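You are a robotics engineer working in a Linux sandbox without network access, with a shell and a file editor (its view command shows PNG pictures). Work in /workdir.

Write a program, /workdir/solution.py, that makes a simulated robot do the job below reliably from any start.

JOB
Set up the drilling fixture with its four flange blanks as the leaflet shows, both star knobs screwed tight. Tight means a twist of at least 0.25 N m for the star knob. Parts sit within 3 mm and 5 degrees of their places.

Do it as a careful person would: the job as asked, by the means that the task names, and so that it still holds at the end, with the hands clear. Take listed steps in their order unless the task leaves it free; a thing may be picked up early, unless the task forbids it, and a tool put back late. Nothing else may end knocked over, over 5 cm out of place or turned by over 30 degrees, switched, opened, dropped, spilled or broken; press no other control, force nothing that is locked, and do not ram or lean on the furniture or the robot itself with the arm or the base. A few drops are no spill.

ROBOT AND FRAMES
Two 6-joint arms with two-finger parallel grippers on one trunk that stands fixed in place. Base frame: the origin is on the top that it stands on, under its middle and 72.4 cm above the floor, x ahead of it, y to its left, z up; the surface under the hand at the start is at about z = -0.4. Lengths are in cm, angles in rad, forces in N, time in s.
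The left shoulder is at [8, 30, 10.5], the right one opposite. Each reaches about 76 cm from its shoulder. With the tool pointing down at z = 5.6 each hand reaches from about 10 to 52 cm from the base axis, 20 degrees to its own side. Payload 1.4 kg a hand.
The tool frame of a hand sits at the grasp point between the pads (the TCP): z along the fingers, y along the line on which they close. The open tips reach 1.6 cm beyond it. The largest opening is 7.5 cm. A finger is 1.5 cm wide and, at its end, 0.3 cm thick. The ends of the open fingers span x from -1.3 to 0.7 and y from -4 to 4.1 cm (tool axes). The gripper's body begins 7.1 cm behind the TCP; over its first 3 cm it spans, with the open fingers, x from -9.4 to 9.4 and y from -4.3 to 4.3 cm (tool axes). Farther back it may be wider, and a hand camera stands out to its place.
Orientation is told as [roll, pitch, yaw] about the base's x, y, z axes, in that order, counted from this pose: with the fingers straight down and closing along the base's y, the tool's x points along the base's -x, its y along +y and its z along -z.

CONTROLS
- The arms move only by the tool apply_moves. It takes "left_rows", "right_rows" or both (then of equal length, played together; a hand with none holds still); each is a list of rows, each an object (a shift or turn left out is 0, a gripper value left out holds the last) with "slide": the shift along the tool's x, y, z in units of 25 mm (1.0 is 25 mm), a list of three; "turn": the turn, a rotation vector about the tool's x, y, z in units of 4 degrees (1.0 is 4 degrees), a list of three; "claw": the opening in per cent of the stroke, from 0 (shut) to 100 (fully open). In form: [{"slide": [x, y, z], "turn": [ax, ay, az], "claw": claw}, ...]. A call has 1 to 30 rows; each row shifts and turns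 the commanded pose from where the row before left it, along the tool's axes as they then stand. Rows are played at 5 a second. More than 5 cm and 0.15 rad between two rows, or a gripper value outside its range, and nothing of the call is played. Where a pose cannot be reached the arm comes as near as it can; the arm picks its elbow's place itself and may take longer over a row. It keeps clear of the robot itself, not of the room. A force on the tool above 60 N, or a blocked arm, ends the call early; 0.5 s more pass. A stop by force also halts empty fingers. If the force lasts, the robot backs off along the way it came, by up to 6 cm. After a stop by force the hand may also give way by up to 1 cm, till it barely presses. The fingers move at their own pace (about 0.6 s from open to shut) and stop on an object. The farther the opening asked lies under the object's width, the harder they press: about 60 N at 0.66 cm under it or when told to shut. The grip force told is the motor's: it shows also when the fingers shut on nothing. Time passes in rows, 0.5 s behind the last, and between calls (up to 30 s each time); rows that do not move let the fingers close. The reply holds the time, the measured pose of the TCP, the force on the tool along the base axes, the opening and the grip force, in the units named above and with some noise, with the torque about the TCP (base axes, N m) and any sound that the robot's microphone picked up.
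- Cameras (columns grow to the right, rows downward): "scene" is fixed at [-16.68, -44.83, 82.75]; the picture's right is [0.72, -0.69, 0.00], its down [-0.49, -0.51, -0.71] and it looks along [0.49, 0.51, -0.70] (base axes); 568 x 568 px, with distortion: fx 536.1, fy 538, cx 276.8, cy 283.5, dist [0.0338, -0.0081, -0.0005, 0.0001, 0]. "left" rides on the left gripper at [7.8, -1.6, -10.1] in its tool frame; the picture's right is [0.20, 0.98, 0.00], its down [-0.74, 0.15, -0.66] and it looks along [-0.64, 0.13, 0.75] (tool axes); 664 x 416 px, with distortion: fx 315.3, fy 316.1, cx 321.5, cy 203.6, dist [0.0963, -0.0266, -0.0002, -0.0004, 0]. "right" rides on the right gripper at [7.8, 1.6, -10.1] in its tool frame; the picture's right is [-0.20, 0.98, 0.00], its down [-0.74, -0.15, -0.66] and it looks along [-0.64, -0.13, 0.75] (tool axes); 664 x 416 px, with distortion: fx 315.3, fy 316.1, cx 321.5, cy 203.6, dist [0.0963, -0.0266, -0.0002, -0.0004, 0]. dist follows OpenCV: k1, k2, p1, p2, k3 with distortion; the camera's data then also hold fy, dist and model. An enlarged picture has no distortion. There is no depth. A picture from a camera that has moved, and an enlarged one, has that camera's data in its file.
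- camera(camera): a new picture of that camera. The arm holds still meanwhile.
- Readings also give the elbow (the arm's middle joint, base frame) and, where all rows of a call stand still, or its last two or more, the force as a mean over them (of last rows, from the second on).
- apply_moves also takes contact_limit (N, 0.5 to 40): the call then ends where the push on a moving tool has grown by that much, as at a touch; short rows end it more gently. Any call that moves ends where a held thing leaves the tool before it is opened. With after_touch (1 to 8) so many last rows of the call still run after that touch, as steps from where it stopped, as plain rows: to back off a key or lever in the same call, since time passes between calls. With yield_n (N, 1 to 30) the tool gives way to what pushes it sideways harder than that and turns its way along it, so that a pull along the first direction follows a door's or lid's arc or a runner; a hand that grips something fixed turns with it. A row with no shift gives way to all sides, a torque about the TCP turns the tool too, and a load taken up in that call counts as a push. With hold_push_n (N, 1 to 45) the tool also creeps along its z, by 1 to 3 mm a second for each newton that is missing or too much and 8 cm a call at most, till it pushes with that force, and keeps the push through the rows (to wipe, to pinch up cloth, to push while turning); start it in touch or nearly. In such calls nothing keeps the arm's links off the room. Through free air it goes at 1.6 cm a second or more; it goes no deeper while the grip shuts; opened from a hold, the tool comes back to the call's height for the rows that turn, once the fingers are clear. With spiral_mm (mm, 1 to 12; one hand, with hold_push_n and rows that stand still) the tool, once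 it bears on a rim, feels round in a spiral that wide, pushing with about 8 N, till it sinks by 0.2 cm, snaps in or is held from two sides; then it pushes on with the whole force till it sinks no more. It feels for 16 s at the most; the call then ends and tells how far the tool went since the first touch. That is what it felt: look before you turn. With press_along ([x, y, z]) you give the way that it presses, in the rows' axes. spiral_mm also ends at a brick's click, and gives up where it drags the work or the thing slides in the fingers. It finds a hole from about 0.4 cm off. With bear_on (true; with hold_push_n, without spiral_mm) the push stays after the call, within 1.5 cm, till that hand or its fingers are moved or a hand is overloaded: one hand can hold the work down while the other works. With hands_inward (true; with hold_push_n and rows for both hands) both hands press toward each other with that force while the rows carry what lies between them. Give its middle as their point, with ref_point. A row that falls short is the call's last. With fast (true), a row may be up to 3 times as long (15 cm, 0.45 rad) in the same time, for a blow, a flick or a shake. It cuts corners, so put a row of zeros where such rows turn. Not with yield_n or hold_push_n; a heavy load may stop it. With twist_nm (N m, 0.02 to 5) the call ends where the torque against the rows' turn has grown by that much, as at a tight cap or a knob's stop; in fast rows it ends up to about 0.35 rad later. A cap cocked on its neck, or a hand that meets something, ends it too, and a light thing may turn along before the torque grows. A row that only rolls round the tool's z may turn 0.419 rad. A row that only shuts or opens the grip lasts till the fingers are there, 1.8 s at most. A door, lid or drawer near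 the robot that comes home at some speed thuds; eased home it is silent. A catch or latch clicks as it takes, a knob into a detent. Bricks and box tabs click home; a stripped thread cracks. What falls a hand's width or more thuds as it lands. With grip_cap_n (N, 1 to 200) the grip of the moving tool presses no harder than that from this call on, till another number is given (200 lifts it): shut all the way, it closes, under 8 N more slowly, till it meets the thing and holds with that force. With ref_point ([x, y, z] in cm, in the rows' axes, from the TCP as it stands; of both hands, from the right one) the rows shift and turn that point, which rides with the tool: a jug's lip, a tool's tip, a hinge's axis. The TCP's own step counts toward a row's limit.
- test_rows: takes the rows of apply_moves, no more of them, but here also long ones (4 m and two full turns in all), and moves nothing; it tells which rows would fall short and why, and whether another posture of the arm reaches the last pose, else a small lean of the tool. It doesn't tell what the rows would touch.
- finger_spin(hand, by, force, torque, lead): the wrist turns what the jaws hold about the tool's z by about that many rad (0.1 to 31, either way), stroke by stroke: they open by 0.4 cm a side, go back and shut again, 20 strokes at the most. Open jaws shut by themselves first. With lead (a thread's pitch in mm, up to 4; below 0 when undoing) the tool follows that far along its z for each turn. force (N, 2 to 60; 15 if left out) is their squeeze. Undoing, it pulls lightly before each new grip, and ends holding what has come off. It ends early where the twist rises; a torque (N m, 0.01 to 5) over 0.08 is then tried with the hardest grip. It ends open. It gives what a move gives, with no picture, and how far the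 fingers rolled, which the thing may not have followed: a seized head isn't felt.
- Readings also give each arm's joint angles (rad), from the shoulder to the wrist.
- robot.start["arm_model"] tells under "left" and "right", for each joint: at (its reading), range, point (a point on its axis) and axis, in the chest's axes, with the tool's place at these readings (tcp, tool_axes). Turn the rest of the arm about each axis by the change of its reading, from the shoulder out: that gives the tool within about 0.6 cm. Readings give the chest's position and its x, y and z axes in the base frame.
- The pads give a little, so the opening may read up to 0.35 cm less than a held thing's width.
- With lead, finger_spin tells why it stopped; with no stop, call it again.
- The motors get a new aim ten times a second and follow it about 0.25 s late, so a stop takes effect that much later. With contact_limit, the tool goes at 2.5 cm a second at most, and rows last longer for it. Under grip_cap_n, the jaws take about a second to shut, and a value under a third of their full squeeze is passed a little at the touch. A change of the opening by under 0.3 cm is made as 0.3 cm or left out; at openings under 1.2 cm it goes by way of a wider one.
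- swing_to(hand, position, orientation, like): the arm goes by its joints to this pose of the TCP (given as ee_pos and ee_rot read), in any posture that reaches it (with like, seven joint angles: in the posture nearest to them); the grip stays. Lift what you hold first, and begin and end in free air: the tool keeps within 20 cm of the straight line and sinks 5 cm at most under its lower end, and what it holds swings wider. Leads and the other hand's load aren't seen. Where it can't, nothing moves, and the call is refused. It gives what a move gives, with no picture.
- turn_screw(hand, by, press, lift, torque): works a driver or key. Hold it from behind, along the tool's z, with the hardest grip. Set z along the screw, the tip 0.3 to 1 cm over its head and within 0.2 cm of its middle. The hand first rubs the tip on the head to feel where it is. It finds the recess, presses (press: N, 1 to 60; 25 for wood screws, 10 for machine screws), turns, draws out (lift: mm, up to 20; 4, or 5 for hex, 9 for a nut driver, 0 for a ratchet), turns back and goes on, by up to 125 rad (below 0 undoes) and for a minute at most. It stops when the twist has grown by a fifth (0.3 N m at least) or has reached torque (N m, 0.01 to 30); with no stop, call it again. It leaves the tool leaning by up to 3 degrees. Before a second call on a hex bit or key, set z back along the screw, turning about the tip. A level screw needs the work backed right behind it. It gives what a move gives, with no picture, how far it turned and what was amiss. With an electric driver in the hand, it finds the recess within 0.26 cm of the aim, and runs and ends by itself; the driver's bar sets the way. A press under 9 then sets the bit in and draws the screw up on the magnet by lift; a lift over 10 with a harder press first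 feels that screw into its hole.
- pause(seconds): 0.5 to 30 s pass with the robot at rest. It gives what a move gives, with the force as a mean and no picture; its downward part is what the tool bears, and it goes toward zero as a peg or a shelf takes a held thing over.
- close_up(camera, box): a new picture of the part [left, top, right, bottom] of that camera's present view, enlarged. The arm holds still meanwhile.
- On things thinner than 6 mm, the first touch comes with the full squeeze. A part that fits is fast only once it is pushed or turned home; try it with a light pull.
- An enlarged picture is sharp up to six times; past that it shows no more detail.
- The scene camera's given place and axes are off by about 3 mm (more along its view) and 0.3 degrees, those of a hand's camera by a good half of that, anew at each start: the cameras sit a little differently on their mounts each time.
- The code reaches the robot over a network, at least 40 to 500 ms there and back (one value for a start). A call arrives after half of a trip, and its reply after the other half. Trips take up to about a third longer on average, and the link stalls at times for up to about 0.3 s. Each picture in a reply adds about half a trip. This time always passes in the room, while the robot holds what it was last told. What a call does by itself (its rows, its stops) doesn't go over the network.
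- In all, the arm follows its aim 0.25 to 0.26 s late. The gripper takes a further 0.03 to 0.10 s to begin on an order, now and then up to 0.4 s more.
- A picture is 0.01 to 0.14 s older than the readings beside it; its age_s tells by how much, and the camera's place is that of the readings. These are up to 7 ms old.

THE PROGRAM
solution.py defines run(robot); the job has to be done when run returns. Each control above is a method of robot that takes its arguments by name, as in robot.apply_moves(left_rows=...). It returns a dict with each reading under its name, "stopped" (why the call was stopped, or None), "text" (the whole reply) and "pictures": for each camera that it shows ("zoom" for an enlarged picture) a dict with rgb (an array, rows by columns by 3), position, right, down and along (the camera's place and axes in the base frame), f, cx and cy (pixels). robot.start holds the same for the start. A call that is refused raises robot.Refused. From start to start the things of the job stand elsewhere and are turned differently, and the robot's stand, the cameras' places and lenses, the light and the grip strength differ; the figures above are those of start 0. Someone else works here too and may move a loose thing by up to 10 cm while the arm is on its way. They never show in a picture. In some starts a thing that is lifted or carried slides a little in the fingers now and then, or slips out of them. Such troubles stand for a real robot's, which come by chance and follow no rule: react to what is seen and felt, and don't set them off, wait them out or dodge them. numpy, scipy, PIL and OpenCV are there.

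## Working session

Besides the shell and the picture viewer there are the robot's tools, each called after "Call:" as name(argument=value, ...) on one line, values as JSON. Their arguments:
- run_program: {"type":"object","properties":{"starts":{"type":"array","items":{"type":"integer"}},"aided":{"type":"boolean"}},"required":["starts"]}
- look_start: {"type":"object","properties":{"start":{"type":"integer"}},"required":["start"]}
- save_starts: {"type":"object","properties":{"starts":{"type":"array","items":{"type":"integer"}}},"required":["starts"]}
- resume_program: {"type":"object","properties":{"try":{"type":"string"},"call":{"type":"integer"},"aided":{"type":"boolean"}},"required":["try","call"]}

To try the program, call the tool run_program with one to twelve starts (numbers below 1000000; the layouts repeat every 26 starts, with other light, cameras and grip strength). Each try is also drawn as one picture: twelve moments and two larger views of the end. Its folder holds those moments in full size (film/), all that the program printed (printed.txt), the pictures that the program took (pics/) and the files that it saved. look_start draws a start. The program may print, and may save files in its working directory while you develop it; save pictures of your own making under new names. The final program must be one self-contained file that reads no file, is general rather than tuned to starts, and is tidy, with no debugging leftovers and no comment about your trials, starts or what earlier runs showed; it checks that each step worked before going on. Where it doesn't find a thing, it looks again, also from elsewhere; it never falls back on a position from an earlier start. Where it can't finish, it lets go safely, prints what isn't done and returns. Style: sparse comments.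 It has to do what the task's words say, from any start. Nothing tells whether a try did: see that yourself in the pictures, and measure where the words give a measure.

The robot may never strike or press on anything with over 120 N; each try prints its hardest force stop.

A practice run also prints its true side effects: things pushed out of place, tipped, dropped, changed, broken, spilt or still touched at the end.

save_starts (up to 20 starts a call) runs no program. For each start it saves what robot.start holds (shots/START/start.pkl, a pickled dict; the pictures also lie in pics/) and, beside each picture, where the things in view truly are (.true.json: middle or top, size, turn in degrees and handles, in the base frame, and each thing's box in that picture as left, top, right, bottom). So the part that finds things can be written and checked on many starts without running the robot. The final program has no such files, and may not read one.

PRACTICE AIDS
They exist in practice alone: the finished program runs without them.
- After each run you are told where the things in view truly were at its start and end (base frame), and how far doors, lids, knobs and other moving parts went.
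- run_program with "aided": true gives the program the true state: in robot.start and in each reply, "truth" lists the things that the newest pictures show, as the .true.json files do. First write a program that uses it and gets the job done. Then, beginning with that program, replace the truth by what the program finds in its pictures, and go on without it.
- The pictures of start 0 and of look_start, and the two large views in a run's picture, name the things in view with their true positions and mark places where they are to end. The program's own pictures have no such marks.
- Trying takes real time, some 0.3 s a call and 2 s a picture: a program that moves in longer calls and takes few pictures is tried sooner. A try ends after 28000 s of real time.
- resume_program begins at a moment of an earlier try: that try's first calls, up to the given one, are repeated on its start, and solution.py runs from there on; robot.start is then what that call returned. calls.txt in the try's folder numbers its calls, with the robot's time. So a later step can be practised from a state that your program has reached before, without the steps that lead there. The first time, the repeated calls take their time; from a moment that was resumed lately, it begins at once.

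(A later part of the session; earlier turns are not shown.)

```bash
cd /workdir && cat src/80_plan.py src/85_handle.py src/90_job.py src/50_room.py src/55_calib.py
```

```text
# ---------------------------------------------------------------- planning

# Width between the fingers, lowest height on the part that they may reach, greatest lean, price.
GRIPS = {'pin': [(3.1, 1.52, 140, 0), (1.54, 2.5, 45, 3)], 'ball': [(2.2, 1.6, 110, 0)], 'puck': [(2.6, 2.2, 140, 0)],
         'spring': [(1.8, 1.5, 110, 0)], 'flange': [(3.2, 1.15, 45, 0), (5.2, 0.15, 140, 3)],
         'clamp': [(2.6, 0.7, 45, 0)], 'washer': [(2.5, 0.1, 110, 0)], 'knob': [(3.85, 1.05, 140, 0)]}
TIP_CORNERS = np.array([(0.57, 0, 1.6), (-0.57, 0, 1.6)])
NEVER = 1e4


def upright(pose):
    return frame(pose[:3, 3], turn_onto(pose[:3, 2], EZ) @ pose[:3, :3])


@functools.lru_cache(None)
def holds(kind):
    """The ways to hold a part: its poses in the tool's frame, the widths and the prices."""
    found = []
    for width, floor, most, price in GRIPS[kind]:
        for lean in np.arange(-135, 136, 7.5):
            if abs(lean) <= most:
                R = about(1, PI + lean * DEG)
                pad = np.array([0.2 * np.sin(lean * DEG) - 0.15, 0, 1.15])
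                height = floor + max(0.4, ((pad - TIP_CORNERS) @ R[:, 2]).max())
                found.append((frame(pad - height * R[:, 2], R), width, price + min(abs(lean - 4) / 28, 1.8) ** 2))
    return tuple(np.array(column) for column in zip(*found))


def spins(kind, pose):
    """The poses that are as good as this one by the part's symmetry."""
    if kind == 'clamp':
        return pose @ frame(R=about(2, np.array([0, PI])))
    if kind == 'knob':
        return pose @ frame(R=about(2, np.arange(22.5, 360, 45) * DEG))
    level = unit(np.cross(EZ, pose[:3, 2]) + 1e-6 * np.cross(pose[:3, 2], EX))
    R = np.array([np.cross(level, pose[:3, 2]), level, pose[:3, 2]]).T
    return frame(pose[:3, 3], R @ about(2, np.arange(0, 360, 15) * DEG))


class Site:
    """A pose in which a part lies or is to lie; the hand comes down on it from 'rise' above."""

    def __init__(self, kind, pose, rise, thing=None):
        self.kind, self.pose, self.rise, self.thing = kind, pose, rise, thing

    def centre(self):
        return apply(self.pose, SOLIDS[self.kind].middle)

    def poses(self):
        return spins(self.kind, self.pose)


def crowding(spheres, blocks):
    """For each set of spheres, a price for how near it comes to the blocks."""
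    low, high = spheres[..., :3].min((0, 1)), spheres[..., :3].max((0, 1))
    price = np.zeros(len(spheres))
    for block in blocks:
        centre, extent = block.pose[:3, 3], abs(block.pose[:3, :3]) @ block.half[[0, -2, -1]]
        if (centre + extent + 4 > low).all() and (centre - extent - 4 < high).all():
            near = (abs(spheres[..., :3] - centre) < extent + spheres[..., 3:] + 1.2).all(-1)
            gaps = np.full(near.shape, 1.2)
            gaps[near] = block.distance(spheres[near][:, :3]) - spheres[near][:, 3]
            gap = np.minimum(gaps.min(1), 1.2)
            price += 1.5 * (1.2 - gap) ** 2 + 150 * np.maximum(-gap, 0) + NEVER * (gap < -0.4)
    return price


def wary_hand(opening):
    """The hand with a margin that grows away from the fingertips."""
    spheres = hand_beads(opening)
    spheres[:, 3] += 0.045 * norm(spheres[:, [0, 2]] - [0, 1.6], axis=1)
    return spheres


def price_approach(arm, tools, widths, rise, blocks):
    """For each tool pose, the price of coming straight down onto it."""
    path = shifted(tools[:, None], np.array([0, 0.3, 0.6, 1])[:, None] * rise * EZ)
    joints, room = arm.solve(path)
    room = (room + [0, 0.005, 0.01, 0.02]).min(1)
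    price = np.where(room > 0.05, (np.maximum(0.25 - room, 0) / 0.11) ** 2 + 0.15 * (joints[:, 0, 4:] ** 2).sum(1), NEVER)
    for width in set(widths):
        some = np.flatnonzero((price < NEVER) & (widths == width))
        if len(some):
            hand = placed(path[some], wary_hand(width + 1.0))
            price[some] += crowding(hand.reshape(len(some), -1, 4), blocks)
    some = np.flatnonzero(price < NEVER)
    if len(some):
        sight = beads(*np.outer([0.25, 0.8], arm.calibration.mount[:3, 3] - EZ) + EZ, 0.7, 6)
        price[some] += np.minimum(crowding(placed(path[some], sight).reshape(len(some), -1, 4), blocks), 2.5)
        gap = arm.body_clearance(joints[some][:, [0, -1]], blocks).min(1)
        price[some] += np.maximum(2.5 - gap, 0) ** 2 + NEVER * (gap < 0.6)
    return price


def price_site(arm, site, hold_poses, widths):
    """For each way to hold the part, the least price of the site and the tool pose that has it."""
    tools = site.poses()[None] @ inverse(hold_poses)[:, None]
    prices = np.full(tools.shape[:2], NEVER)
    sensible = (tools[..., 2, 2] < -0.35) & (abs(tools[..., 2, 1]) < 0.3)
    blocks = arm.room.blocks(without=[site.thing])
    prices[sensible] = price_approach(arm, tools[sensible], np.broadcast_to(widths[:, None], prices.shape)[sensible],
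                                      site.rise, blocks) + 30 * tools[sensible][:, 2, 1] ** 2
    return prices.min(1), tools[np.arange(len(tools)), prices.argmin(1)]


class Planner:
    """Finds the cheapest ways to carry parts between sites in the room as it is now."""

    def __init__(self, rig):
        self.rig, self.room = rig, rig.room
        self.priced = functools.lru_cache(None)(lambda arm, site: price_site(arm, site, *holds(site.kind)[:2]))

    def carry(self, source, target, arms=None):
        options = []
        for arm in arms or self.rig.arms:
            poses, widths, prices = holds(source.kind)
            taking, tools = self.priced(arm, source)
            total = prices + taking + (self.priced(arm, target)[0] if taking.min() < NEVER else NEVER)
            k = total.argmin()
            options.append(SimpleNamespace(price=total[k], arm=arm, source=source, target=target,
                                           hold=poses[k], width=widths[k], tool=tools[k]))
        return min(options, key=lambda move: move.price)


# ---------------------------------------------------------------- handling the parts

GRIP_FORCE = 30
STAND_OFF = 0.6


class Seat(Site):
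    """A part's place on the fixture; it slides there by 'depth' from where it first engages."""

    def __init__(self, plate, kind, at, height, depth):
        super().__init__(kind, plate @ frame([*at, height], about(2, PI / 2)), depth + 1.5)
        self.depth = depth


def nearest(poses, to):
    return poses[np.einsum('kij,ij->k', poses[:, :3, :3], to[:3, :3]).argmax()]


def resting(thing):
    """The part's pose, freed of a tilt that is only the fit's scatter."""
    pose = thing.pose
    if thing.kind in ('washer', 'spring') and pose[2, 2] < -0.3:
        pose = pose @ frame(2 * thing.solid.middle, about(0, PI))
    return swayed(thing.solid, pose, np.r_[0, 0, 0, rotvec(turn_onto(pose[:3, 2], EZ))]) if pose[2, 2] > 0.955 else pose


def spot(survey, arm, thing):
    """Looks at a loose part from close by and brings its pose up to date."""
    room, centre = arm.room, thing.centre()
    view = room.bare(arm.look(centre, thing.solid.reach + 3.5))
    found = identify(room, view, centre, [thing.kind], 2.2)
    if found is None or found.score < 0.42 or found.shown < 0.25:
        survey.forget(thing)
        survey.doubt(centre, 10)
        survey.note(arm.look())
        raise Trouble('the %s is not where it was' % thing.kind)
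    moved = norm(found.centre() - centre) + 5 * angle_between(resting(found)[:3, 2], resting(thing)[:3, 2])
    thing.pose, thing.eye, thing.quality, thing.weight = found.pose, found.eye, found.quality, max(thing.weight, 0.6)
    return moved


def pick(survey, move):
    arm, thing, rise = move.arm, move.source.thing, move.source.rise * EZ
    blocks = arm.room.blocks(without=[thing])
    opening = min((min(move.width + extra, arm.STROKE) for extra in (1.0, 1.4, 2.0)),
                  key=lambda o: crowding(placed(move.tool[None], wary_hand(o)), blocks)[0] - o)
    arm.rig.use(arm)
    arm.travel(arm.joints_for(shifted(move.tool, rise)), opening)
    if spot(survey, arm, thing) > 1.2:
        raise Trouble('the %s lies otherwise than planned for' % thing.kind)
    tool = nearest(spins(thing.kind, resting(thing)) @ inverse(move.hold), move.tool)
    arm.glide([shifted(tool, 0.8 * rise), shifted(tool, 0.9 * EZ)])
    try:
        if spot(survey, arm, thing) > 1.0:
            raise Trouble('the %s has moved' % thing.kind)
        tool = nearest(spins(thing.kind, resting(thing)) @ inverse(move.hold), tool)
        arm.settle(tool, 0.12)
        arm.grip(0, grip_cap_n=GRIP_FORCE)
        if abs(arm.opening + 0.1 - move.width) > 0.45:
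            arm.grip(opening)
            raise Trouble('the fingers missed the %s' % thing.kind)
        arm.held = Thing(thing.kind, inverse(arm.pose()) @ tool @ move.hold)
        arm.held.pose[1, 3] = 0
        survey.forget(thing)
    finally:
        arm.glide([shifted(tool, rise)])
    measure_held(arm)


def measure_held(arm):
    """Finds out how the part sits between the fingers."""
    held = arm.held
    if arm.opening < 0.8:
        raise Trouble('the %s has slipped out' % held.kind)
    view = arm.look(apply(arm.pose(), held.centre()), 1.3 * held.solid.reach + 1)
    view.pose = arm.calibration.mount
    near = view.facing(held.centre(), held.solid.reach + 1, 40)
    covers = [Thing(t.kind, inverse(arm.pose()) @ t.pose, t.solid) for t in arm.room.furniture if t.kind == 'stud']
    found = refit(near, held, covers, (0.3, 0.05, 0.3, 0.03, 0.12, 0.03), 0.25, 1.0)
    if found.score < 0.3:
        raise Trouble('the %s does not show between the fingers' % held.kind)
    held.pose = found.pose
    return found


def misfit(arm, seat, above):
    """Shift and turn, in the base's axes, from the held part to a pose above its seat."""
    part = arm.pose() @ arm.held.pose
    R = nearest(seat.poses(), part)[:3, :3] if seat.kind == 'clamp' else upright(part)[:3, :3]
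    return np.r_[seat.pose[:3, 3] + above * EZ - part[:3, 3], rotvec(R @ part[:3, :3].T)]


def tool_over(arm, seat, above):
    part, off = arm.pose() @ arm.held.pose, misfit(arm, seat, above)
    return frame(part[:3, 3] + off[:3], rot(off[3:]) @ part[:3, :3]) @ inverse(arm.held.pose)


def line_up(arm, seat):
    """Sets the joints so that lowering the shoulder alone takes the part into its seat's mouth.

    Joints move in jerks, so the last errors are left to those with the shortest levers.
    """
    allowed = np.array([0.035, 0.035, 1, 0.02, 0.02, 0.02 if seat.kind == 'clamp' else 1])
    for attempt in range(12):
        off = misfit(arm, seat, seat.depth)
        J = arm.true.jacobian(arm.q + arm.error(arm.q, arm.heading), (arm.pose() @ arm.held.pose)[:3, 3])
        swept = (np.eye(6) - np.outer(J[:, 1] / J[2, 1], np.eye(6)[2])) / (allowed * (1 + attempt / 8))[:, None]
        if norm(swept @ off) < 1.2 and off[2] < -0.1:
            return
        step = np.zeros(6)
        for joints in ([5], [3, 5], [4, 5], [3, 4, 5], [0, 3, 4, 5], [2, 3, 4, 5], [0, 2, 3, 4, 5]):
            A = swept @ J[:, joints]
            x = np.linalg.solve(A.T @ A + np.eye(len(joints)) / 0.15 ** 2, A.T @ swept @ off)
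            if norm(swept @ off - A @ x) < 0.8 and abs(x).max() < 0.06:
                break
        step[joints] = x
        gap = J[2] @ step - off[2]
        if not 0.25 < gap < 1.0:
            step[1] = (STAND_OFF - gap) / J[2, 1]
        arm.move([arm.q + step])
        arm.sight_plate(arm.look(), learn=False)


def lower_shoulder(arm, by):
    tip = (arm.pose() @ arm.held.pose)[:3, 3]
    step = -by / arm.true.jacobian(arm.q, tip)[2, 1] * np.eye(6)[1]
    arm.play(arm.led(arm.q + np.outer([0.3, 0.6, 0.85, 1], step)))


def engage(arm, seat):
    """Brings the held part into the mouth of its seat."""
    price, tool = price_site(arm, seat, arm.held.pose[None], np.array([arm.opening]))
    if price[0] >= NEVER:
        raise Trouble('the %s cannot be fitted as it is held' % seat.kind)
    arm.travel(arm.joints_for(shifted(tool[0], seat.rise * EZ)))
    arm.sight_plate(arm.look())
    for _ in range(5):
        measure_held(arm)
        arm.glide([tool_over(arm, seat, seat.depth + STAND_OFF)])
        arm.sight_plate(arm.look(), learn=False)
        line_up(arm, seat)
        for push in (0.5, 0.9):
            lower_shoulder(arm, push - misfit(arm, seat, seat.depth)[2])
            if misfit(arm, seat, seat.depth)[2] > 0.3:
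                return
        arm.glide([shifted(arm.pose(), 0.9 * EZ)])
    raise Trouble('the %s does not find its seat' % seat.kind)


def let_go(arm, rise):
    arm.grip(min(arm.opening + 1.1, arm.STROKE))
    held, arm.held = arm.held, None
    thing = Thing(held.kind, arm.pose() @ held.pose)
    arm.glide([shifted(arm.pose(), rise * EZ)])
    return thing


def fit(arm, seat):
    engage(arm, seat)
    for push in (0.05, 0.5):
        arm.glide([tool_over(arm, seat, -push)], step=0.5, free=False)
        if misfit(arm, seat, 0)[2] > -0.15:
            break
    let_go(arm, max(seat.rise, 3))
    thing = Thing(seat.kind, seat.pose)
    arm.sight_plate(arm.look(), learn=False)
    near = arm.look(thing.centre(), thing.solid.reach + 1.5).facing(thing.centre(), thing.solid.reach + 1, 30)
    found = refit(near, thing, arm.room.near(thing), (0.1, 0.1, 0.3, 0.03, 0.03, 0.1), 0.25)
    arm.room.fitted.append(thing)
    return found


# ---------------------------------------------------------------- the job

# The leaflet's steps: part, places, height above the plate, way from first engagement to there.
STEPS = [('pin', PIN_HOLES, -1.4, 1.4), ('ball', [BALL_HOLE], -1.4, 1.4), ('puck', [PUCK_HOLE], -1.4, 1.4),
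         ('spring', STUDS, 0, STUD_HEIGHT), ('flange', PIN_HOLES, 1.0, 1.3), ('clamp', STUDS, 3.2, STUD_HEIGHT - 3.8),
         ('washer', STUDS, 5.1, STUD_HEIGHT - 5.1), ('knob', STUDS, 5.9, STUD_HEIGHT - 5.9)]


def site_of(thing):
    top = apply(thing.pose, thing.solid.hull)[:, 2].max() - thing.centre()[2]
    return Site(thing.kind, resting(thing), max(top + 1.8, 4.5), thing)


def next_move(rig, seats):
    planner = Planner(rig)
    sources = [site_of(thing) for thing in rig.room.loose if thing.kind == seats[0].kind]
    moves = [[planner.carry(source, seat) for seat in seats] for source in sources]
    pairs = zip(*linear_sum_assignment([[min(move.price, 40) for move in row] for row in moves]))
    return min((moves[i][j] for i, j in pairs), key=lambda move: move.price + 2 * move.arm.parked)


# ---------------------------------------------------------------- the room

class Trouble(Exception):
    """A step did not work."""


class Thing:
    def __init__(self, kind, pose, solid=None):
        self.kind, self.pose, self.solid = kind, pose, solid or SOLIDS[kind]

    def centre(self):
        return apply(self.pose, self.solid.middle)

    def blocks(self):
        return [block.moved(self.pose) for block in self.solid.blocks]


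def fixture(plate):
    return [Thing('plate', plate, PLATE)] + [Thing('stud', plate @ frame([*at, 0]), STUD) for at in STUDS]


def staged(view, camera, things, covers=()):
    """The things as fit_edges takes them."""
    return [(view, camera, thing.solid, thing.pose, [(t.solid, t.pose) for t in [*things, *covers] if t is not thing])
            for thing in things]


class Room:
    def __init__(self):
        self.level, self.origin, self.plate = -0.4, np.zeros(3), None
        self.furniture, self.loose, self.fitted = [], [], []
        self.unknown_height = 6.5

    def things(self):
        return self.furniture + self.loose + self.fitted

    def near(self, thing):
        """The fixed things that may hide some of this one."""
        return [other for other in self.furniture + self.fitted if other.kind != 'leaflet' and other is not thing and
                norm(other.centre() - thing.centre()) < other.solid.reach + 9]

    def is_open(self, points):
        """Which points lie where a part may be: within reach, off the robot and not behind the leaflet."""
        reach = np.hypot(points[:, 0] - 6, abs(points[:, 1]) - 30)
        good = (reach < 74) & (reach > 4.5) & (norm(points[:, :2], axis=1) > 5.5)
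        good &= (abs(apply(inverse(self.plate), points)[:, :2]) < [64, 46]).all(1)
        for thing in self.furniture:
            if thing.kind == 'leaflet':
                local = apply(inverse(thing.pose), points)
                good &= (local[:, 2] > -0.5) | (abs(local[:, 0]) > 21 - local[:, 2] / 2)
        return good

    def bare(self, view):
        """A copy of the view without the leaflet, the lugs and what stands on the plate."""
        view = View(view.rgb, view.f, view.centre, view.pose, view.free.copy())
        for thing in self.furniture + self.fitted:
            if thing.kind not in ('plate', 'board'):
                view.hide(apply(thing.pose, thing.solid.hull + 0.15 * np.sign(thing.solid.hull - thing.solid.middle)))
        for side in (-1, 1):
            view.hide(apply(self.plate, LUG * [side, 1, 1]))
        return view

    def blocks(self, without=()):
        fixed = [slab(400, 400, self.level - 50, self.level + self.unknown_height)] + [block.moved(frame(self.origin)) for block in STAND]
        return fixed + [block for thing in self.things() if thing not in without for block in thing.blocks()]


# ---------------------------------------------------------------- arms

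class Calibration:
    """Learns where a hand truly is from where its camera is seen to be.

    The values are a shift of the base, a shift and turn of the camera on its mount and,
    for each joint, an offset, a yield to weight and a play that follows weight or motion.
    """
    SIGMA = np.r_[[1.2, 0.8, 0.7], [0.15] * 3, [0.003] * 3,
                  np.array([1, 1, 2, 3, 3, 3, 0.01, 0.1, 0.3, 0.4, 0.4, 0.1,
                            0.01, 0.1, 0.1, 0.2, 0.3, 0.3, 0.1, 0.05, 0.05, 0.1, 0.3, 0.6]) * DEG]
    SCATTER = np.diag([0.06] * 3 + [0.003] * 3) ** 2

    def __init__(self, kinematics, mount):
        self.nominal, self.given_mount = kinematics, mount
        self.kinematics, self.mount = copy.copy(kinematics), mount
        self.values, self.expected = np.zeros(33), np.zeros(33)
        self.prior = np.diag(self.SIGMA ** -2.0)
        self.information = self.prior
        self.sightings = []

    def causes(self, q, heading):
        torques = self.nominal.weight_torques(q)
        return np.array([np.ones(6), torques, np.tanh(torques / 0.05), heading])

    def error(self, causes):
        return (causes * self.values[9:].reshape(4, 6)).sum(0)

    def predict(self, q, causes):
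        """The camera's pose, and how it changes with the values."""
        q = q + self.error(causes)
        camera = self.kinematics.tool(q) @ self.mount
        into = np.kron(np.eye(2), camera[:3, :3].T)
        by_joint = into @ self.kinematics.jacobian(q, camera[:3, 3])
        return camera, np.hstack([into[:, :3], np.eye(6)] + [by_joint * cause for cause in causes])

    def add_mount(self, fit):
        self.prior[3:9, 3:9] = np.linalg.inv(fit.spread)
        self.expected[3:9] = fit.x
        self.update()

    def add(self, q, heading, camera, spread):
        self.sightings.append((q, self.causes(q, heading), camera, np.linalg.inv(spread + self.SCATTER)))
        for _ in range(3 if len(self.sightings) < 4 else 1):
            self.update()

    def update(self):
        self.information, pull = self.prior.copy(), self.prior @ (self.expected - self.values)
        for q, causes, seen, weight in self.sightings:
            camera, J = self.predict(q, causes)
            self.information += J.T @ weight @ J
            pull += J.T @ weight @ difference(camera, seen)
        self.values = self.values + np.linalg.solve(self.information, pull)
        self.kinematics.base = self.nominal.base + self.values[:3]
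        self.mount = nudged(self.given_mount, self.values[3:9])

    def doubt(self, q):
        """How far the camera may be off along and about its axes."""
        J = self.predict(q, self.causes(q, np.zeros(6)))[1]
        return J @ np.linalg.solve(self.information, J.T) + self.SCATTER
```

```bash
cd /workdir && cat src/30_shapes.py src/35_parts.py src/40_view.py
```

```text
# ---------------------------------------------------------------- shapes

def steps(length, spacing, least=1):
    n = max(least, int(round(length / spacing)))
    return (np.arange(n) + 0.5) / n


def circle(radius, z, spacing, at=(0, 0)):
    a = 2 * PI * steps(2 * PI * radius, spacing, 16)
    out = np.c_[np.cos(a), np.sin(a), 0 * a]
    return out * radius + [*at, z], np.cross(EZ, out)


class Turned:
    """A body of revolution. The profile holds (radius, height) and, at a sharp rim, a third value."""
    CELL = 0.02

    def __init__(self, profile, at=(0, 0)):
        self.at = np.array([*at, 0.0])
        self.profile = np.array([p[:2] for p in profile], float)
        self.rims = [p[:2] for p in profile if len(p) > 2]
        self.corner = np.array([-0.2, self.profile[:, 1].min() - 0.2])
        outline = np.where([[True, False]] & (self.profile == 0), -0.2, self.profile)
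        cells = np.round((outline - self.corner) / self.CELL).astype(np.int32)
        grid = cv2.fillPoly(np.zeros(cells.max(0)[::-1] + 4, np.uint8), [cells], 1)
        self.grid = cv2.erode(grid, np.ones((5, 5), np.uint8)) > 0

    def inside(self, p):
        r = np.hypot(p[..., 0] - self.at[0], p[..., 1] - self.at[1])
        i = np.clip((p[..., 2] - self.corner[1]) / self.CELL + 0.5, 0, self.grid.shape[0] - 1).astype(int)
        j = np.clip((r - self.corner[0]) / self.CELL + 0.5, 0, self.grid.shape[1] - 1).astype(int)
        return self.grid[i, j]

    def edges(self, eye, spacing):
        found = [circle(r, z, spacing, self.at[:2]) for r, z in self.rims]
        eye = eye - self.at
        d = np.diff(self.profile, axis=0)
        way = np.r_[0, np.cumsum(norm(d, axis=1))]
        s = steps(way[-1], spacing) * way[-1]
        r, z = np.interp(s, way, self.profile[:, 0]), np.interp(s, way, self.profile[:, 1])
        dr, dz = d[np.searchsorted(way, s) - 1].T
        cosine = (r + dr / np.maximum(dz, 1e-6) * (eye[2] - z)) / max(np.hypot(*eye[:2]), 1e-6)
        limb = (dz > 1e-3) & (abs(cosine) < 0.97)
        for side in (-1, 1):
            a = np.arctan2(eye[1], eye[0]) + side * np.arccos(cosine[limb])
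            out = np.c_[np.cos(a), np.sin(a)]
            found.append((np.c_[out * r[limb, None], z[limb]] + self.at, unit(np.c_[out * dr[limb, None], dz[limb]])))
        return found

    def corners(self):
        return np.vstack([circle(r, z, 9, self.at[:2])[0] for r, z in self.profile])

    def blocks(self):
        return [column(max(a[0], b[0]), a[1], b[1]) for a, b in zip(self.profile, self.profile[1:]) if b[1] > a[1] + 0.2]


class Sphere:
    def __init__(self, radius, z):
        self.radius, self.centre = radius, z * EZ

    def inside(self, p):
        return norm(p - self.centre, axis=-1) < self.radius - 0.04

    def edges(self, eye, spacing):
        sine = self.radius / norm(eye - self.centre)
        R = turn_onto(EZ, unit(eye - self.centre))
        p, d = circle(self.radius * np.sqrt(1 - sine ** 2), self.radius * sine, spacing)
        return [(p @ R.T + self.centre, d @ R.T)]

    def corners(self):
        return np.vstack([circle(self.radius * np.cos(a), self.centre[2] + self.radius * np.sin(a), 9)[0]
                          for a in np.linspace(-PI / 2, PI / 2, 7)])

    def blocks(self):
        return [column(self.radius, self.centre[2] - self.radius, self.centre[2] + self.radius)]


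class Prism:
    """An outline drawn up from one height to another, with round holes (x, y, radius) through it."""
    CELL = 0.04

    def __init__(self, outline, low, high, holes=()):
        self.outline, self.low, self.high, self.holes = np.array(outline, float), low, high, holes
        self.corner = self.outline.min(0) - 0.2
        cells = np.round((self.outline - self.corner) / self.CELL).astype(np.int32)
        grid = cv2.fillPoly(np.zeros(cells.max(0)[::-1] + 4, np.uint8), [cells], 1)
        self.grid = cv2.erode(grid, np.ones((3, 3), np.uint8)) > 0
        self.known = {}

    def inside(self, p):
        cell = np.clip((p[..., :2] - self.corner) / self.CELL + 0.5, 0, np.array(self.grid.shape[::-1]) - 1).astype(int)
        return self.grid[cell[..., 1], cell[..., 0]] & (p[..., 2] > self.low + 0.03) & (p[..., 2] < self.high - 0.03)

    def edges(self, eye, spacing):
        if spacing not in self.known:
            loop = np.vstack([self.outline, self.outline[:1]])
            d = np.diff(loop, axis=0)
            way = np.r_[0, np.cumsum(norm(d, axis=1))]
            s = steps(way[-1], spacing) * way[-1]
            xy = np.c_[np.interp(s, way, loop[:, 0]), np.interp(s, way, loop[:, 1])]
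            along = unit(np.c_[d[np.searchsorted(way, s) - 1], 0 * s])
            self.known[spacing] = [edge for z in (self.low, self.high) for edge in
                                   [(np.c_[xy, z + 0 * s], along)] +
                                   [circle(r, z, spacing / 2, (x, y)) for x, y, r in self.holes]]
        return self.known[spacing]

    def corners(self):
        return np.array([[*p, z] for p in self.outline for z in (self.low, self.high)])

    def blocks(self):
        if len(self.outline) > 4:
            return [column(norm(self.outline, axis=1).max(), self.low, self.high)]
        return [slab(*np.ptp(self.outline, axis=0), self.low, self.high, self.outline.mean(0))]


class Ridges:
    """Lines that show from every side."""

    def __init__(self, lines, spacing):
        pairs = [(np.array(a), np.array(b)) for line in lines for a, b in zip(line, line[1:])]
        shares = [steps(norm(b - a), spacing, 3)[:, None] for a, b in pairs]
        self.points = np.vstack([a + s * (b - a) for (a, b), s in zip(pairs, shares)])
        self.along = np.vstack([unit(b - a) + 0 * s for (a, b), s in zip(pairs, shares)])

    def edges(self, eye):
        return self.points, self.along


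class Solid:
    def __init__(self, *pieces, spacing=0.2):
        self.pieces, self.spacing = pieces, spacing
        corners = np.vstack([piece.corners() for piece in pieces])
        self.hull = corners[ConvexHull(corners).vertices]
        self.middle = (corners.min(0) + corners.max(0)) / 2
        self.reach = norm(corners - self.middle, axis=1).max()
        self.blocks = [block for piece in pieces for block in piece.blocks()]

    def inside(self, p):
        return np.any([piece.inside(p) for piece in self.pieces], axis=0)

    def hides(self, points, eye):
        """Which points cannot be seen from the eye; both are given in the solid's own frame."""
        ray = unit(eye - points)
        nearest = ((self.middle - points) * ray).sum(1)
        half = np.sqrt(np.maximum(self.reach ** 2 - norm(self.middle - points, axis=1) ** 2 + nearest ** 2, 0))
        hidden = (half > 0) & (nearest + half > 0.1)
        near = np.maximum(nearest - half, 0.08)[hidden, None]
        s = near + ((nearest + half)[hidden, None] - near) * np.linspace(0, 1, int(24 + 5 * self.reach)) ** 1.4
        hidden[hidden] = self.inside(points[hidden, None] + s[..., None] * ray[hidden, None]).any(1)
        return hidden

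    def edges(self, eye):
        """Points on the edges that show from the eye, and the edges' directions."""
        found = [edge for piece in self.pieces for edge in piece.edges(eye, self.spacing)]
        points, along = np.vstack([e[0] for e in found]), np.vstack([e[1] for e in found])
        shown = ~self.hides(points, eye)
        return points[shown], along[shown]


def rectangle(length, width):
    return np.array([[-1, -1], [1, -1], [1, 1], [-1, 1]]) * [length / 2, width / 2]


def star(tip, valley):
    share = np.array([-0.12, 0.12, 0.3, 0.5, 0.7])
    radii = np.tile([tip, tip, valley + 0.09, valley, valley + 0.09], 8)
    a = ((np.arange(8)[:, None] + share) * PI / 4).ravel()
    return np.c_[radii * np.cos(a), radii * np.sin(a)]


RIM = 1
SHANK = [(0, 0), (0.45, 0, RIM), (0.595, 0.28), (0.595, 1.4, RIM)]
SOLIDS = {
    'pin': Solid(Turned(SHANK + [(1.595, 1.4, RIM), (1.595, 2.4, RIM), (0.775, 2.4, RIM), (0.775, 3.35),
                                 (0.575, 3.7, RIM), (0, 3.7)])),
    'ball': Solid(Turned(SHANK + [(1.095, 1.4, RIM), (1.095, 2.6, RIM), (0.4, 2.6, RIM), (0.4, 3.6), (0, 3.6)]),
                  Sphere(0.885, 4.3)),
    'puck': Solid(Turned(SHANK + [(1.295, 1.4, RIM), (1.295, 3.82), (1.235, 3.9, RIM), (0, 3.9)])),
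    'spring': Solid(Turned([(0.59, 0), (0.91, 0.08, RIM), (0.91, 2.9), (0.865, 3.04, RIM), (0.59, 3.01, RIM)]),
                    spacing=0.15),
    'flange': Solid(Turned([(0.8, 0), (2.6, 0.06, RIM), (2.6, 0.9), (2.53, 0.99, RIM), (1.6, 1.06, RIM), (1.6, 2.1),
                            (1.52, 2.19, RIM), (0.87, 2.2, RIM)]), spacing=0.25),
    'washer': Solid(Turned([(0.53, 0), (1.24, 0.05, RIM), (1.24, 0.7), (1.18, 0.79, RIM), (0.63, 0.8, RIM)]),
                    spacing=0.15),
    'knob': Solid(Prism(star(2.05, 1.7), 1.0, 2.28, [(0, 0, 0.545)]),
                  Turned([(0.5, 0), (1.095, 0, RIM), (1.095, 1.0), (0.5, 1.0)]), spacing=0.15),
    'clamp': Solid(Prism(rectangle(12, 2.6), 0.6, 1.9, [(0, 0, 0.555)]), spacing=0.3),
}

PLATE_SIZE, PLATE_HEIGHT, STUD_HEIGHT = (25.02, 17.02), 2.2, 6.97
PIN_HOLES = [(x, y) for x in (-7, 7) for y in (4.5, -4.5)]
BALL_HOLE, PUCK_HOLE = (0, -4.5), (0, 4.5)
HOLES = PIN_HOLES + [BALL_HOLE, PUCK_HOLE]
STUDS = [(-7, 0), (7, 0)]
STUD = Solid(Turned([(0, 0), (0.485, 0, RIM), (0.485, STUD_HEIGHT - 0.15), (0.42, STUD_HEIGHT, RIM), (0, STUD_HEIGHT)]),
             spacing=0.4)
PLATE = Solid(Prism(rectangle(*PLATE_SIZE), -PLATE_HEIGHT, 0, [(x, y, 0.595) for x, y in HOLES]), spacing=0.6)
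PLATE.blocks.append(slab(31, 3, -PLATE_HEIGHT, -0.3))
LUG = np.array(list(itertools.product((12.5, 15.1), (-1.3, 1.3), (-PLATE_HEIGHT, -1.1))))
LEAFLET = Solid(Prism(rectangle(42, 29.7) + [0, 14.85], -0.05, 0), spacing=1.0)
LEAFLET.blocks = [slab(44, 31, -1, 0.7, (0, 15.5)), slab(44, 18, -9, 0, (0, 15)), slab(44, 8, -22, 0, (0, 15))]
BOARDS = [(Solid(Prism(rectangle(19.05, 12), 0, 1.98), spacing=0.6), -1),
          (Solid(Prism(rectangle(14, 9.6), 0, 1.2), spacing=0.6), 1)]


# ---------------------------------------------------------------- pictures

OPPONENT = np.array([[1 / 3, 1 / 3, 1 / 3], [1, -1, 0], [0.5, 0.5, -1]])


def camera_pose(picture):
    u, _, vt = np.linalg.svd(np.array([picture['right'], picture['down'], picture['along']], float).T)
    return frame(picture['position'], u @ vt)


def sample(image, uv):
    flat = np.asarray(uv, np.float32).reshape(-1, 2)
    rows = np.zeros((len(flat) // 1024 + 1, 1024, 2), np.float32)
    rows.reshape(-1, 2)[:len(flat)] = flat
    values = cv2.remap(image, rows, None, cv2.INTER_LINEAR).reshape((-1,) + image.shape[2:])
    return values[:len(flat)].reshape(np.shape(uv)[:-1] + image.shape[2:])


class View:
    """A picture without distortion. 'free' marks the pixels that the robot does not cover."""

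    def __init__(self, rgb, f, centre, pose, free=None):
        self.rgb, self.f, self.centre, self.pose = rgb, f, np.array(centre, float), pose
        self.free = np.ones(rgb.shape[:2], np.uint8) if free is None else free
        self.free[:2] = self.free[-2:] = self.free[:, :2] = self.free[:, -2:] = 0
        self._slopes = None

    def pixels(self, local):
        return self.centre + self.f * local[..., :2] / np.maximum(local[..., 2:], 0.5)

    def project(self, points):
        return self.pixels(apply(inverse(self.pose), points))

    def rays(self, uv):
        flat = (np.asarray(uv, float) - self.centre) / self.f
        return np.concatenate([flat, np.ones(flat.shape[:-1] + (1,))], -1) @ self.pose[:3, :3].T

    def on_level(self, uv, z):
        rays = self.rays(uv)
        return self.pose[:3, 3] + rays * (z - self.pose[2, 3]) / np.minimum(rays[..., 2:], -1e-3)

    def shows(self, uv):
        cell = np.clip(np.round(uv), 0, np.array(self.free.shape[::-1]) - 1).astype(int)
        return self.free[cell[..., 1], cell[..., 0]] > 0

    def hide(self, points):
        """Marks what the points span in the picture as covered."""
        local = apply(inverse(self.pose), points)
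        if local[:, 2].min() > 0.5:
            corners = np.clip(np.round(self.pixels(local)), -9000, 9000).astype(np.int32)
            cv2.fillConvexPoly(self.free, cv2.convexHull(corners), 0)

    def matrix(self):
        return np.array([[self.f, 0, self.centre[0]], [0, self.f, self.centre[1]], [0, 0, 1]])

    def facing(self, point, radius, scale):
        """The part round a point as an upright camera aimed at it would see it, at scale pixels a cm."""
        sight = point - self.pose[:3, 3]
        right = unit(np.cross(sight, EZ) + 1e-9 * EX)
        R = np.array([right, np.cross(unit(sight), right), unit(sight)]).T
        half, f = int(radius * scale), scale * norm(sight)
        warp = self.matrix() @ self.pose[:3, :3].T @ R @ np.linalg.inv([[f, 0, half], [0, f, half], [0, 0, 1]])
        over = int(np.clip(self.f / f + 0.7, 1, 4))
        shrink = np.array([[1, 0, (1 - over) / 2], [0, 1, (1 - over) / 2], [0, 0, over]])
        size = 2 * half + 1
        rgb = cv2.warpPerspective(self.rgb, warp @ shrink, (size * over,) * 2,
                                  flags=cv2.WARP_INVERSE_MAP | cv2.INTER_CUBIC, borderMode=cv2.BORDER_REPLICATE)
        free = cv2.warpPerspective(self.free, warp, (size, size), flags=cv2.WARP_INVERSE_MAP | cv2.INTER_NEAREST)
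        rgb = cv2.resize(rgb, (size, size), interpolation=cv2.INTER_AREA)
        return View(rgb, f, (half, half), frame(self.pose[:3, 3], R), free)

    def tones(self, blur):
        """Lightness, redness and yellowness on a logarithmic scale."""
        return cv2.transform(np.log(cv2.GaussianBlur(self.rgb.astype(np.float32), (0, 0), blur) + 12), OPPONENT)

    def slopes(self):
        """Squared edge strength as a vector at twice the edge normal's angle, in units of the grain."""
        if self._slopes is None:
            tones = cv2.transform(self.rgb.astype(np.float32), OPPONENT)
            light = 32 * (cv2.blur(cv2.blur(tones[..., 0], (21, 21)), (21, 21))[..., None] + 25)
            tones = cv2.GaussianBlur(tones, (0, 0), 0.9) - 0.6 * cv2.GaussianBlur(tones, (0, 0), 3)
            gx, gy = cv2.Scharr(tones, -1, 1, 0) / light, cv2.Scharr(tones, -1, 0, 1) / light
            doubled = np.dstack([(gx * gx - gy * gy).sum(2), 2 * (gx * gy).sum(2)])
            strength = norm(doubled, axis=2)[self.free > 0]
            grain = np.percentile(strength, 35) if len(strength) else 0
            self._slopes = (doubled * self.free[..., None] / (10 * grain + 0.008 ** 2)).astype(np.float32)
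        return self._slopes

    def edge_field(self, blur):
        """Like slopes, but with all clear edges equally strong and spread by blur pixels."""
        strength = norm(self.slopes(), axis=2)
        field = self.slopes() / (cv2.dilate(strength, np.ones((5, 5), np.uint8)) * 0.5 + strength * 0.5 + 1)[..., None]
        return cv2.GaussianBlur(field, (0, 0), blur) * np.float32(np.hypot(1, blur))


def blank_view(picture):
    return View(picture['rgb'], picture['f'], (picture['cx'], picture['cy']), camera_pose(picture))


def outline(view, solid, pose, others=()):
    """The edges of a solid that the view shows: their points, pixels and normals."""
    eye = view.pose[:3, 3]
    points, along = solid.edges(apply(inverse(pose), eye))
    world = apply(pose, points)
    uv = view.project(world)
    tangent = view.project(apply(pose, points + 0.01 * along)) - uv
    shown = view.shows(uv) & (apply(inverse(view.pose), world)[:, 2] > 3)
    for other, at in others:
        shown[shown] = ~other.hides(apply(inverse(at), world[shown]), apply(inverse(at), eye))
    return points[shown], uv[shown], unit(tangent[shown, ::-1] * [1, -1])


def doubled(normals):
    return np.stack([normals[..., 0] ** 2 - normals[..., 1] ** 2, 2 * normals[..., 0] * normals[..., 1]], -1)


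def edges_across(view, uv, normals, span):
    """Along each normal: the offsets of the edges that cross it, and their clearness from 0 to 1."""
    offsets = np.arange(-int(span) - 1, int(span) + 2)
    power = (sample(view.slopes(), uv[:, None] + offsets[:, None] * normals[:, None]) * doubled(normals)[:, None]).sum(2)
    height = np.sqrt(np.maximum(power, 0))
    before, at, after = height[:, :-2], height[:, 1:-1], height[:, 2:]
    peak = (at > before) & (at >= after)
    fine = 0.5 * (after - before) / np.maximum(2 * at - before - after, 1e-6)
    rival = ndimage.maximum_filter1d(at, 9, axis=1)
    return offsets[1:-1] + fine * peak, peak * at ** 2 / (at ** 2 + 1 + 0.08 * rival ** 2) * 1.08


class Fit:
    """'score' is the share of the edges that are there, 'weakest' the same for the worst direction."""

    def __init__(self, x, spread, weights, normals):
        self.x, self.spread, self.count = x, spread, len(weights)
        self.score = weights.sum() / max(self.count, 8)
        shares = (normals @ circle(1, 0, 9)[0][:8, :2].T) ** 2
        self.weakest = (weights @ shares / (shares.sum(0) + 3)).min()


def fit_edges(scene, sigma, span, start=None, last_width=1.0):
    """Finds the values x that lay the edges of scene(x) on those in its pictures.

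    scene(x) lists (view, camera pose, solid, its pose, what may hide it); sigma holds the
    expected size of each value, span the expected error in pixels.
    """
    sigma = np.asarray(sigma, float)
    x = np.zeros(len(sigma)) if start is None else np.array(start, float)
    prior = np.diag(sigma ** -2.0)
    widths = [last_width] * 2
    while widths[0] < span:
        widths.insert(0, widths[0] * 1.7)
    for width in widths:
        varied = [scene(x + 1e-4 * e) for e in np.eye(len(x))]
        rows = []
        for k, (view, camera, solid, pose, others) in enumerate(scene(x)):
            back = view.pose @ inverse(camera)
            points, uv, normals = outline(view, solid, back @ pose, [(s, back @ at) for s, at in others])
            moved = [view.pixels(apply(inverse(v[k][1]) @ v[k][3], points)) - uv for v in varied]
            rows.append(((np.array(moved) * normals).sum(2).T / 1e-4, normals,
                         *edges_across(view, uv, normals, 2.5 * width + 1)))
        J, normals, offsets, clear = (np.vstack(column) for column in zip(*rows))
        if len(J) < 8:
            return Fit(x, np.diag(sigma ** 2), np.zeros(len(J)), normals)
        step, each = np.zeros(len(x)), np.arange(len(J))
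        for _ in range(4):
            weights = clear * np.exp(-0.5 * ((offsets - (J @ step)[:, None]) / width) ** 2)
            best = weights.argmax(1)
            weight = weights[each, best]
            weighted = J.T * weight / (1.5 * width) ** 2
            information = weighted @ J + prior
            step = np.linalg.solve(information, weighted @ offsets[each, best] - prior @ x)
        x = x + step
    return Fit(x, np.linalg.inv(information), weight, normals)
```

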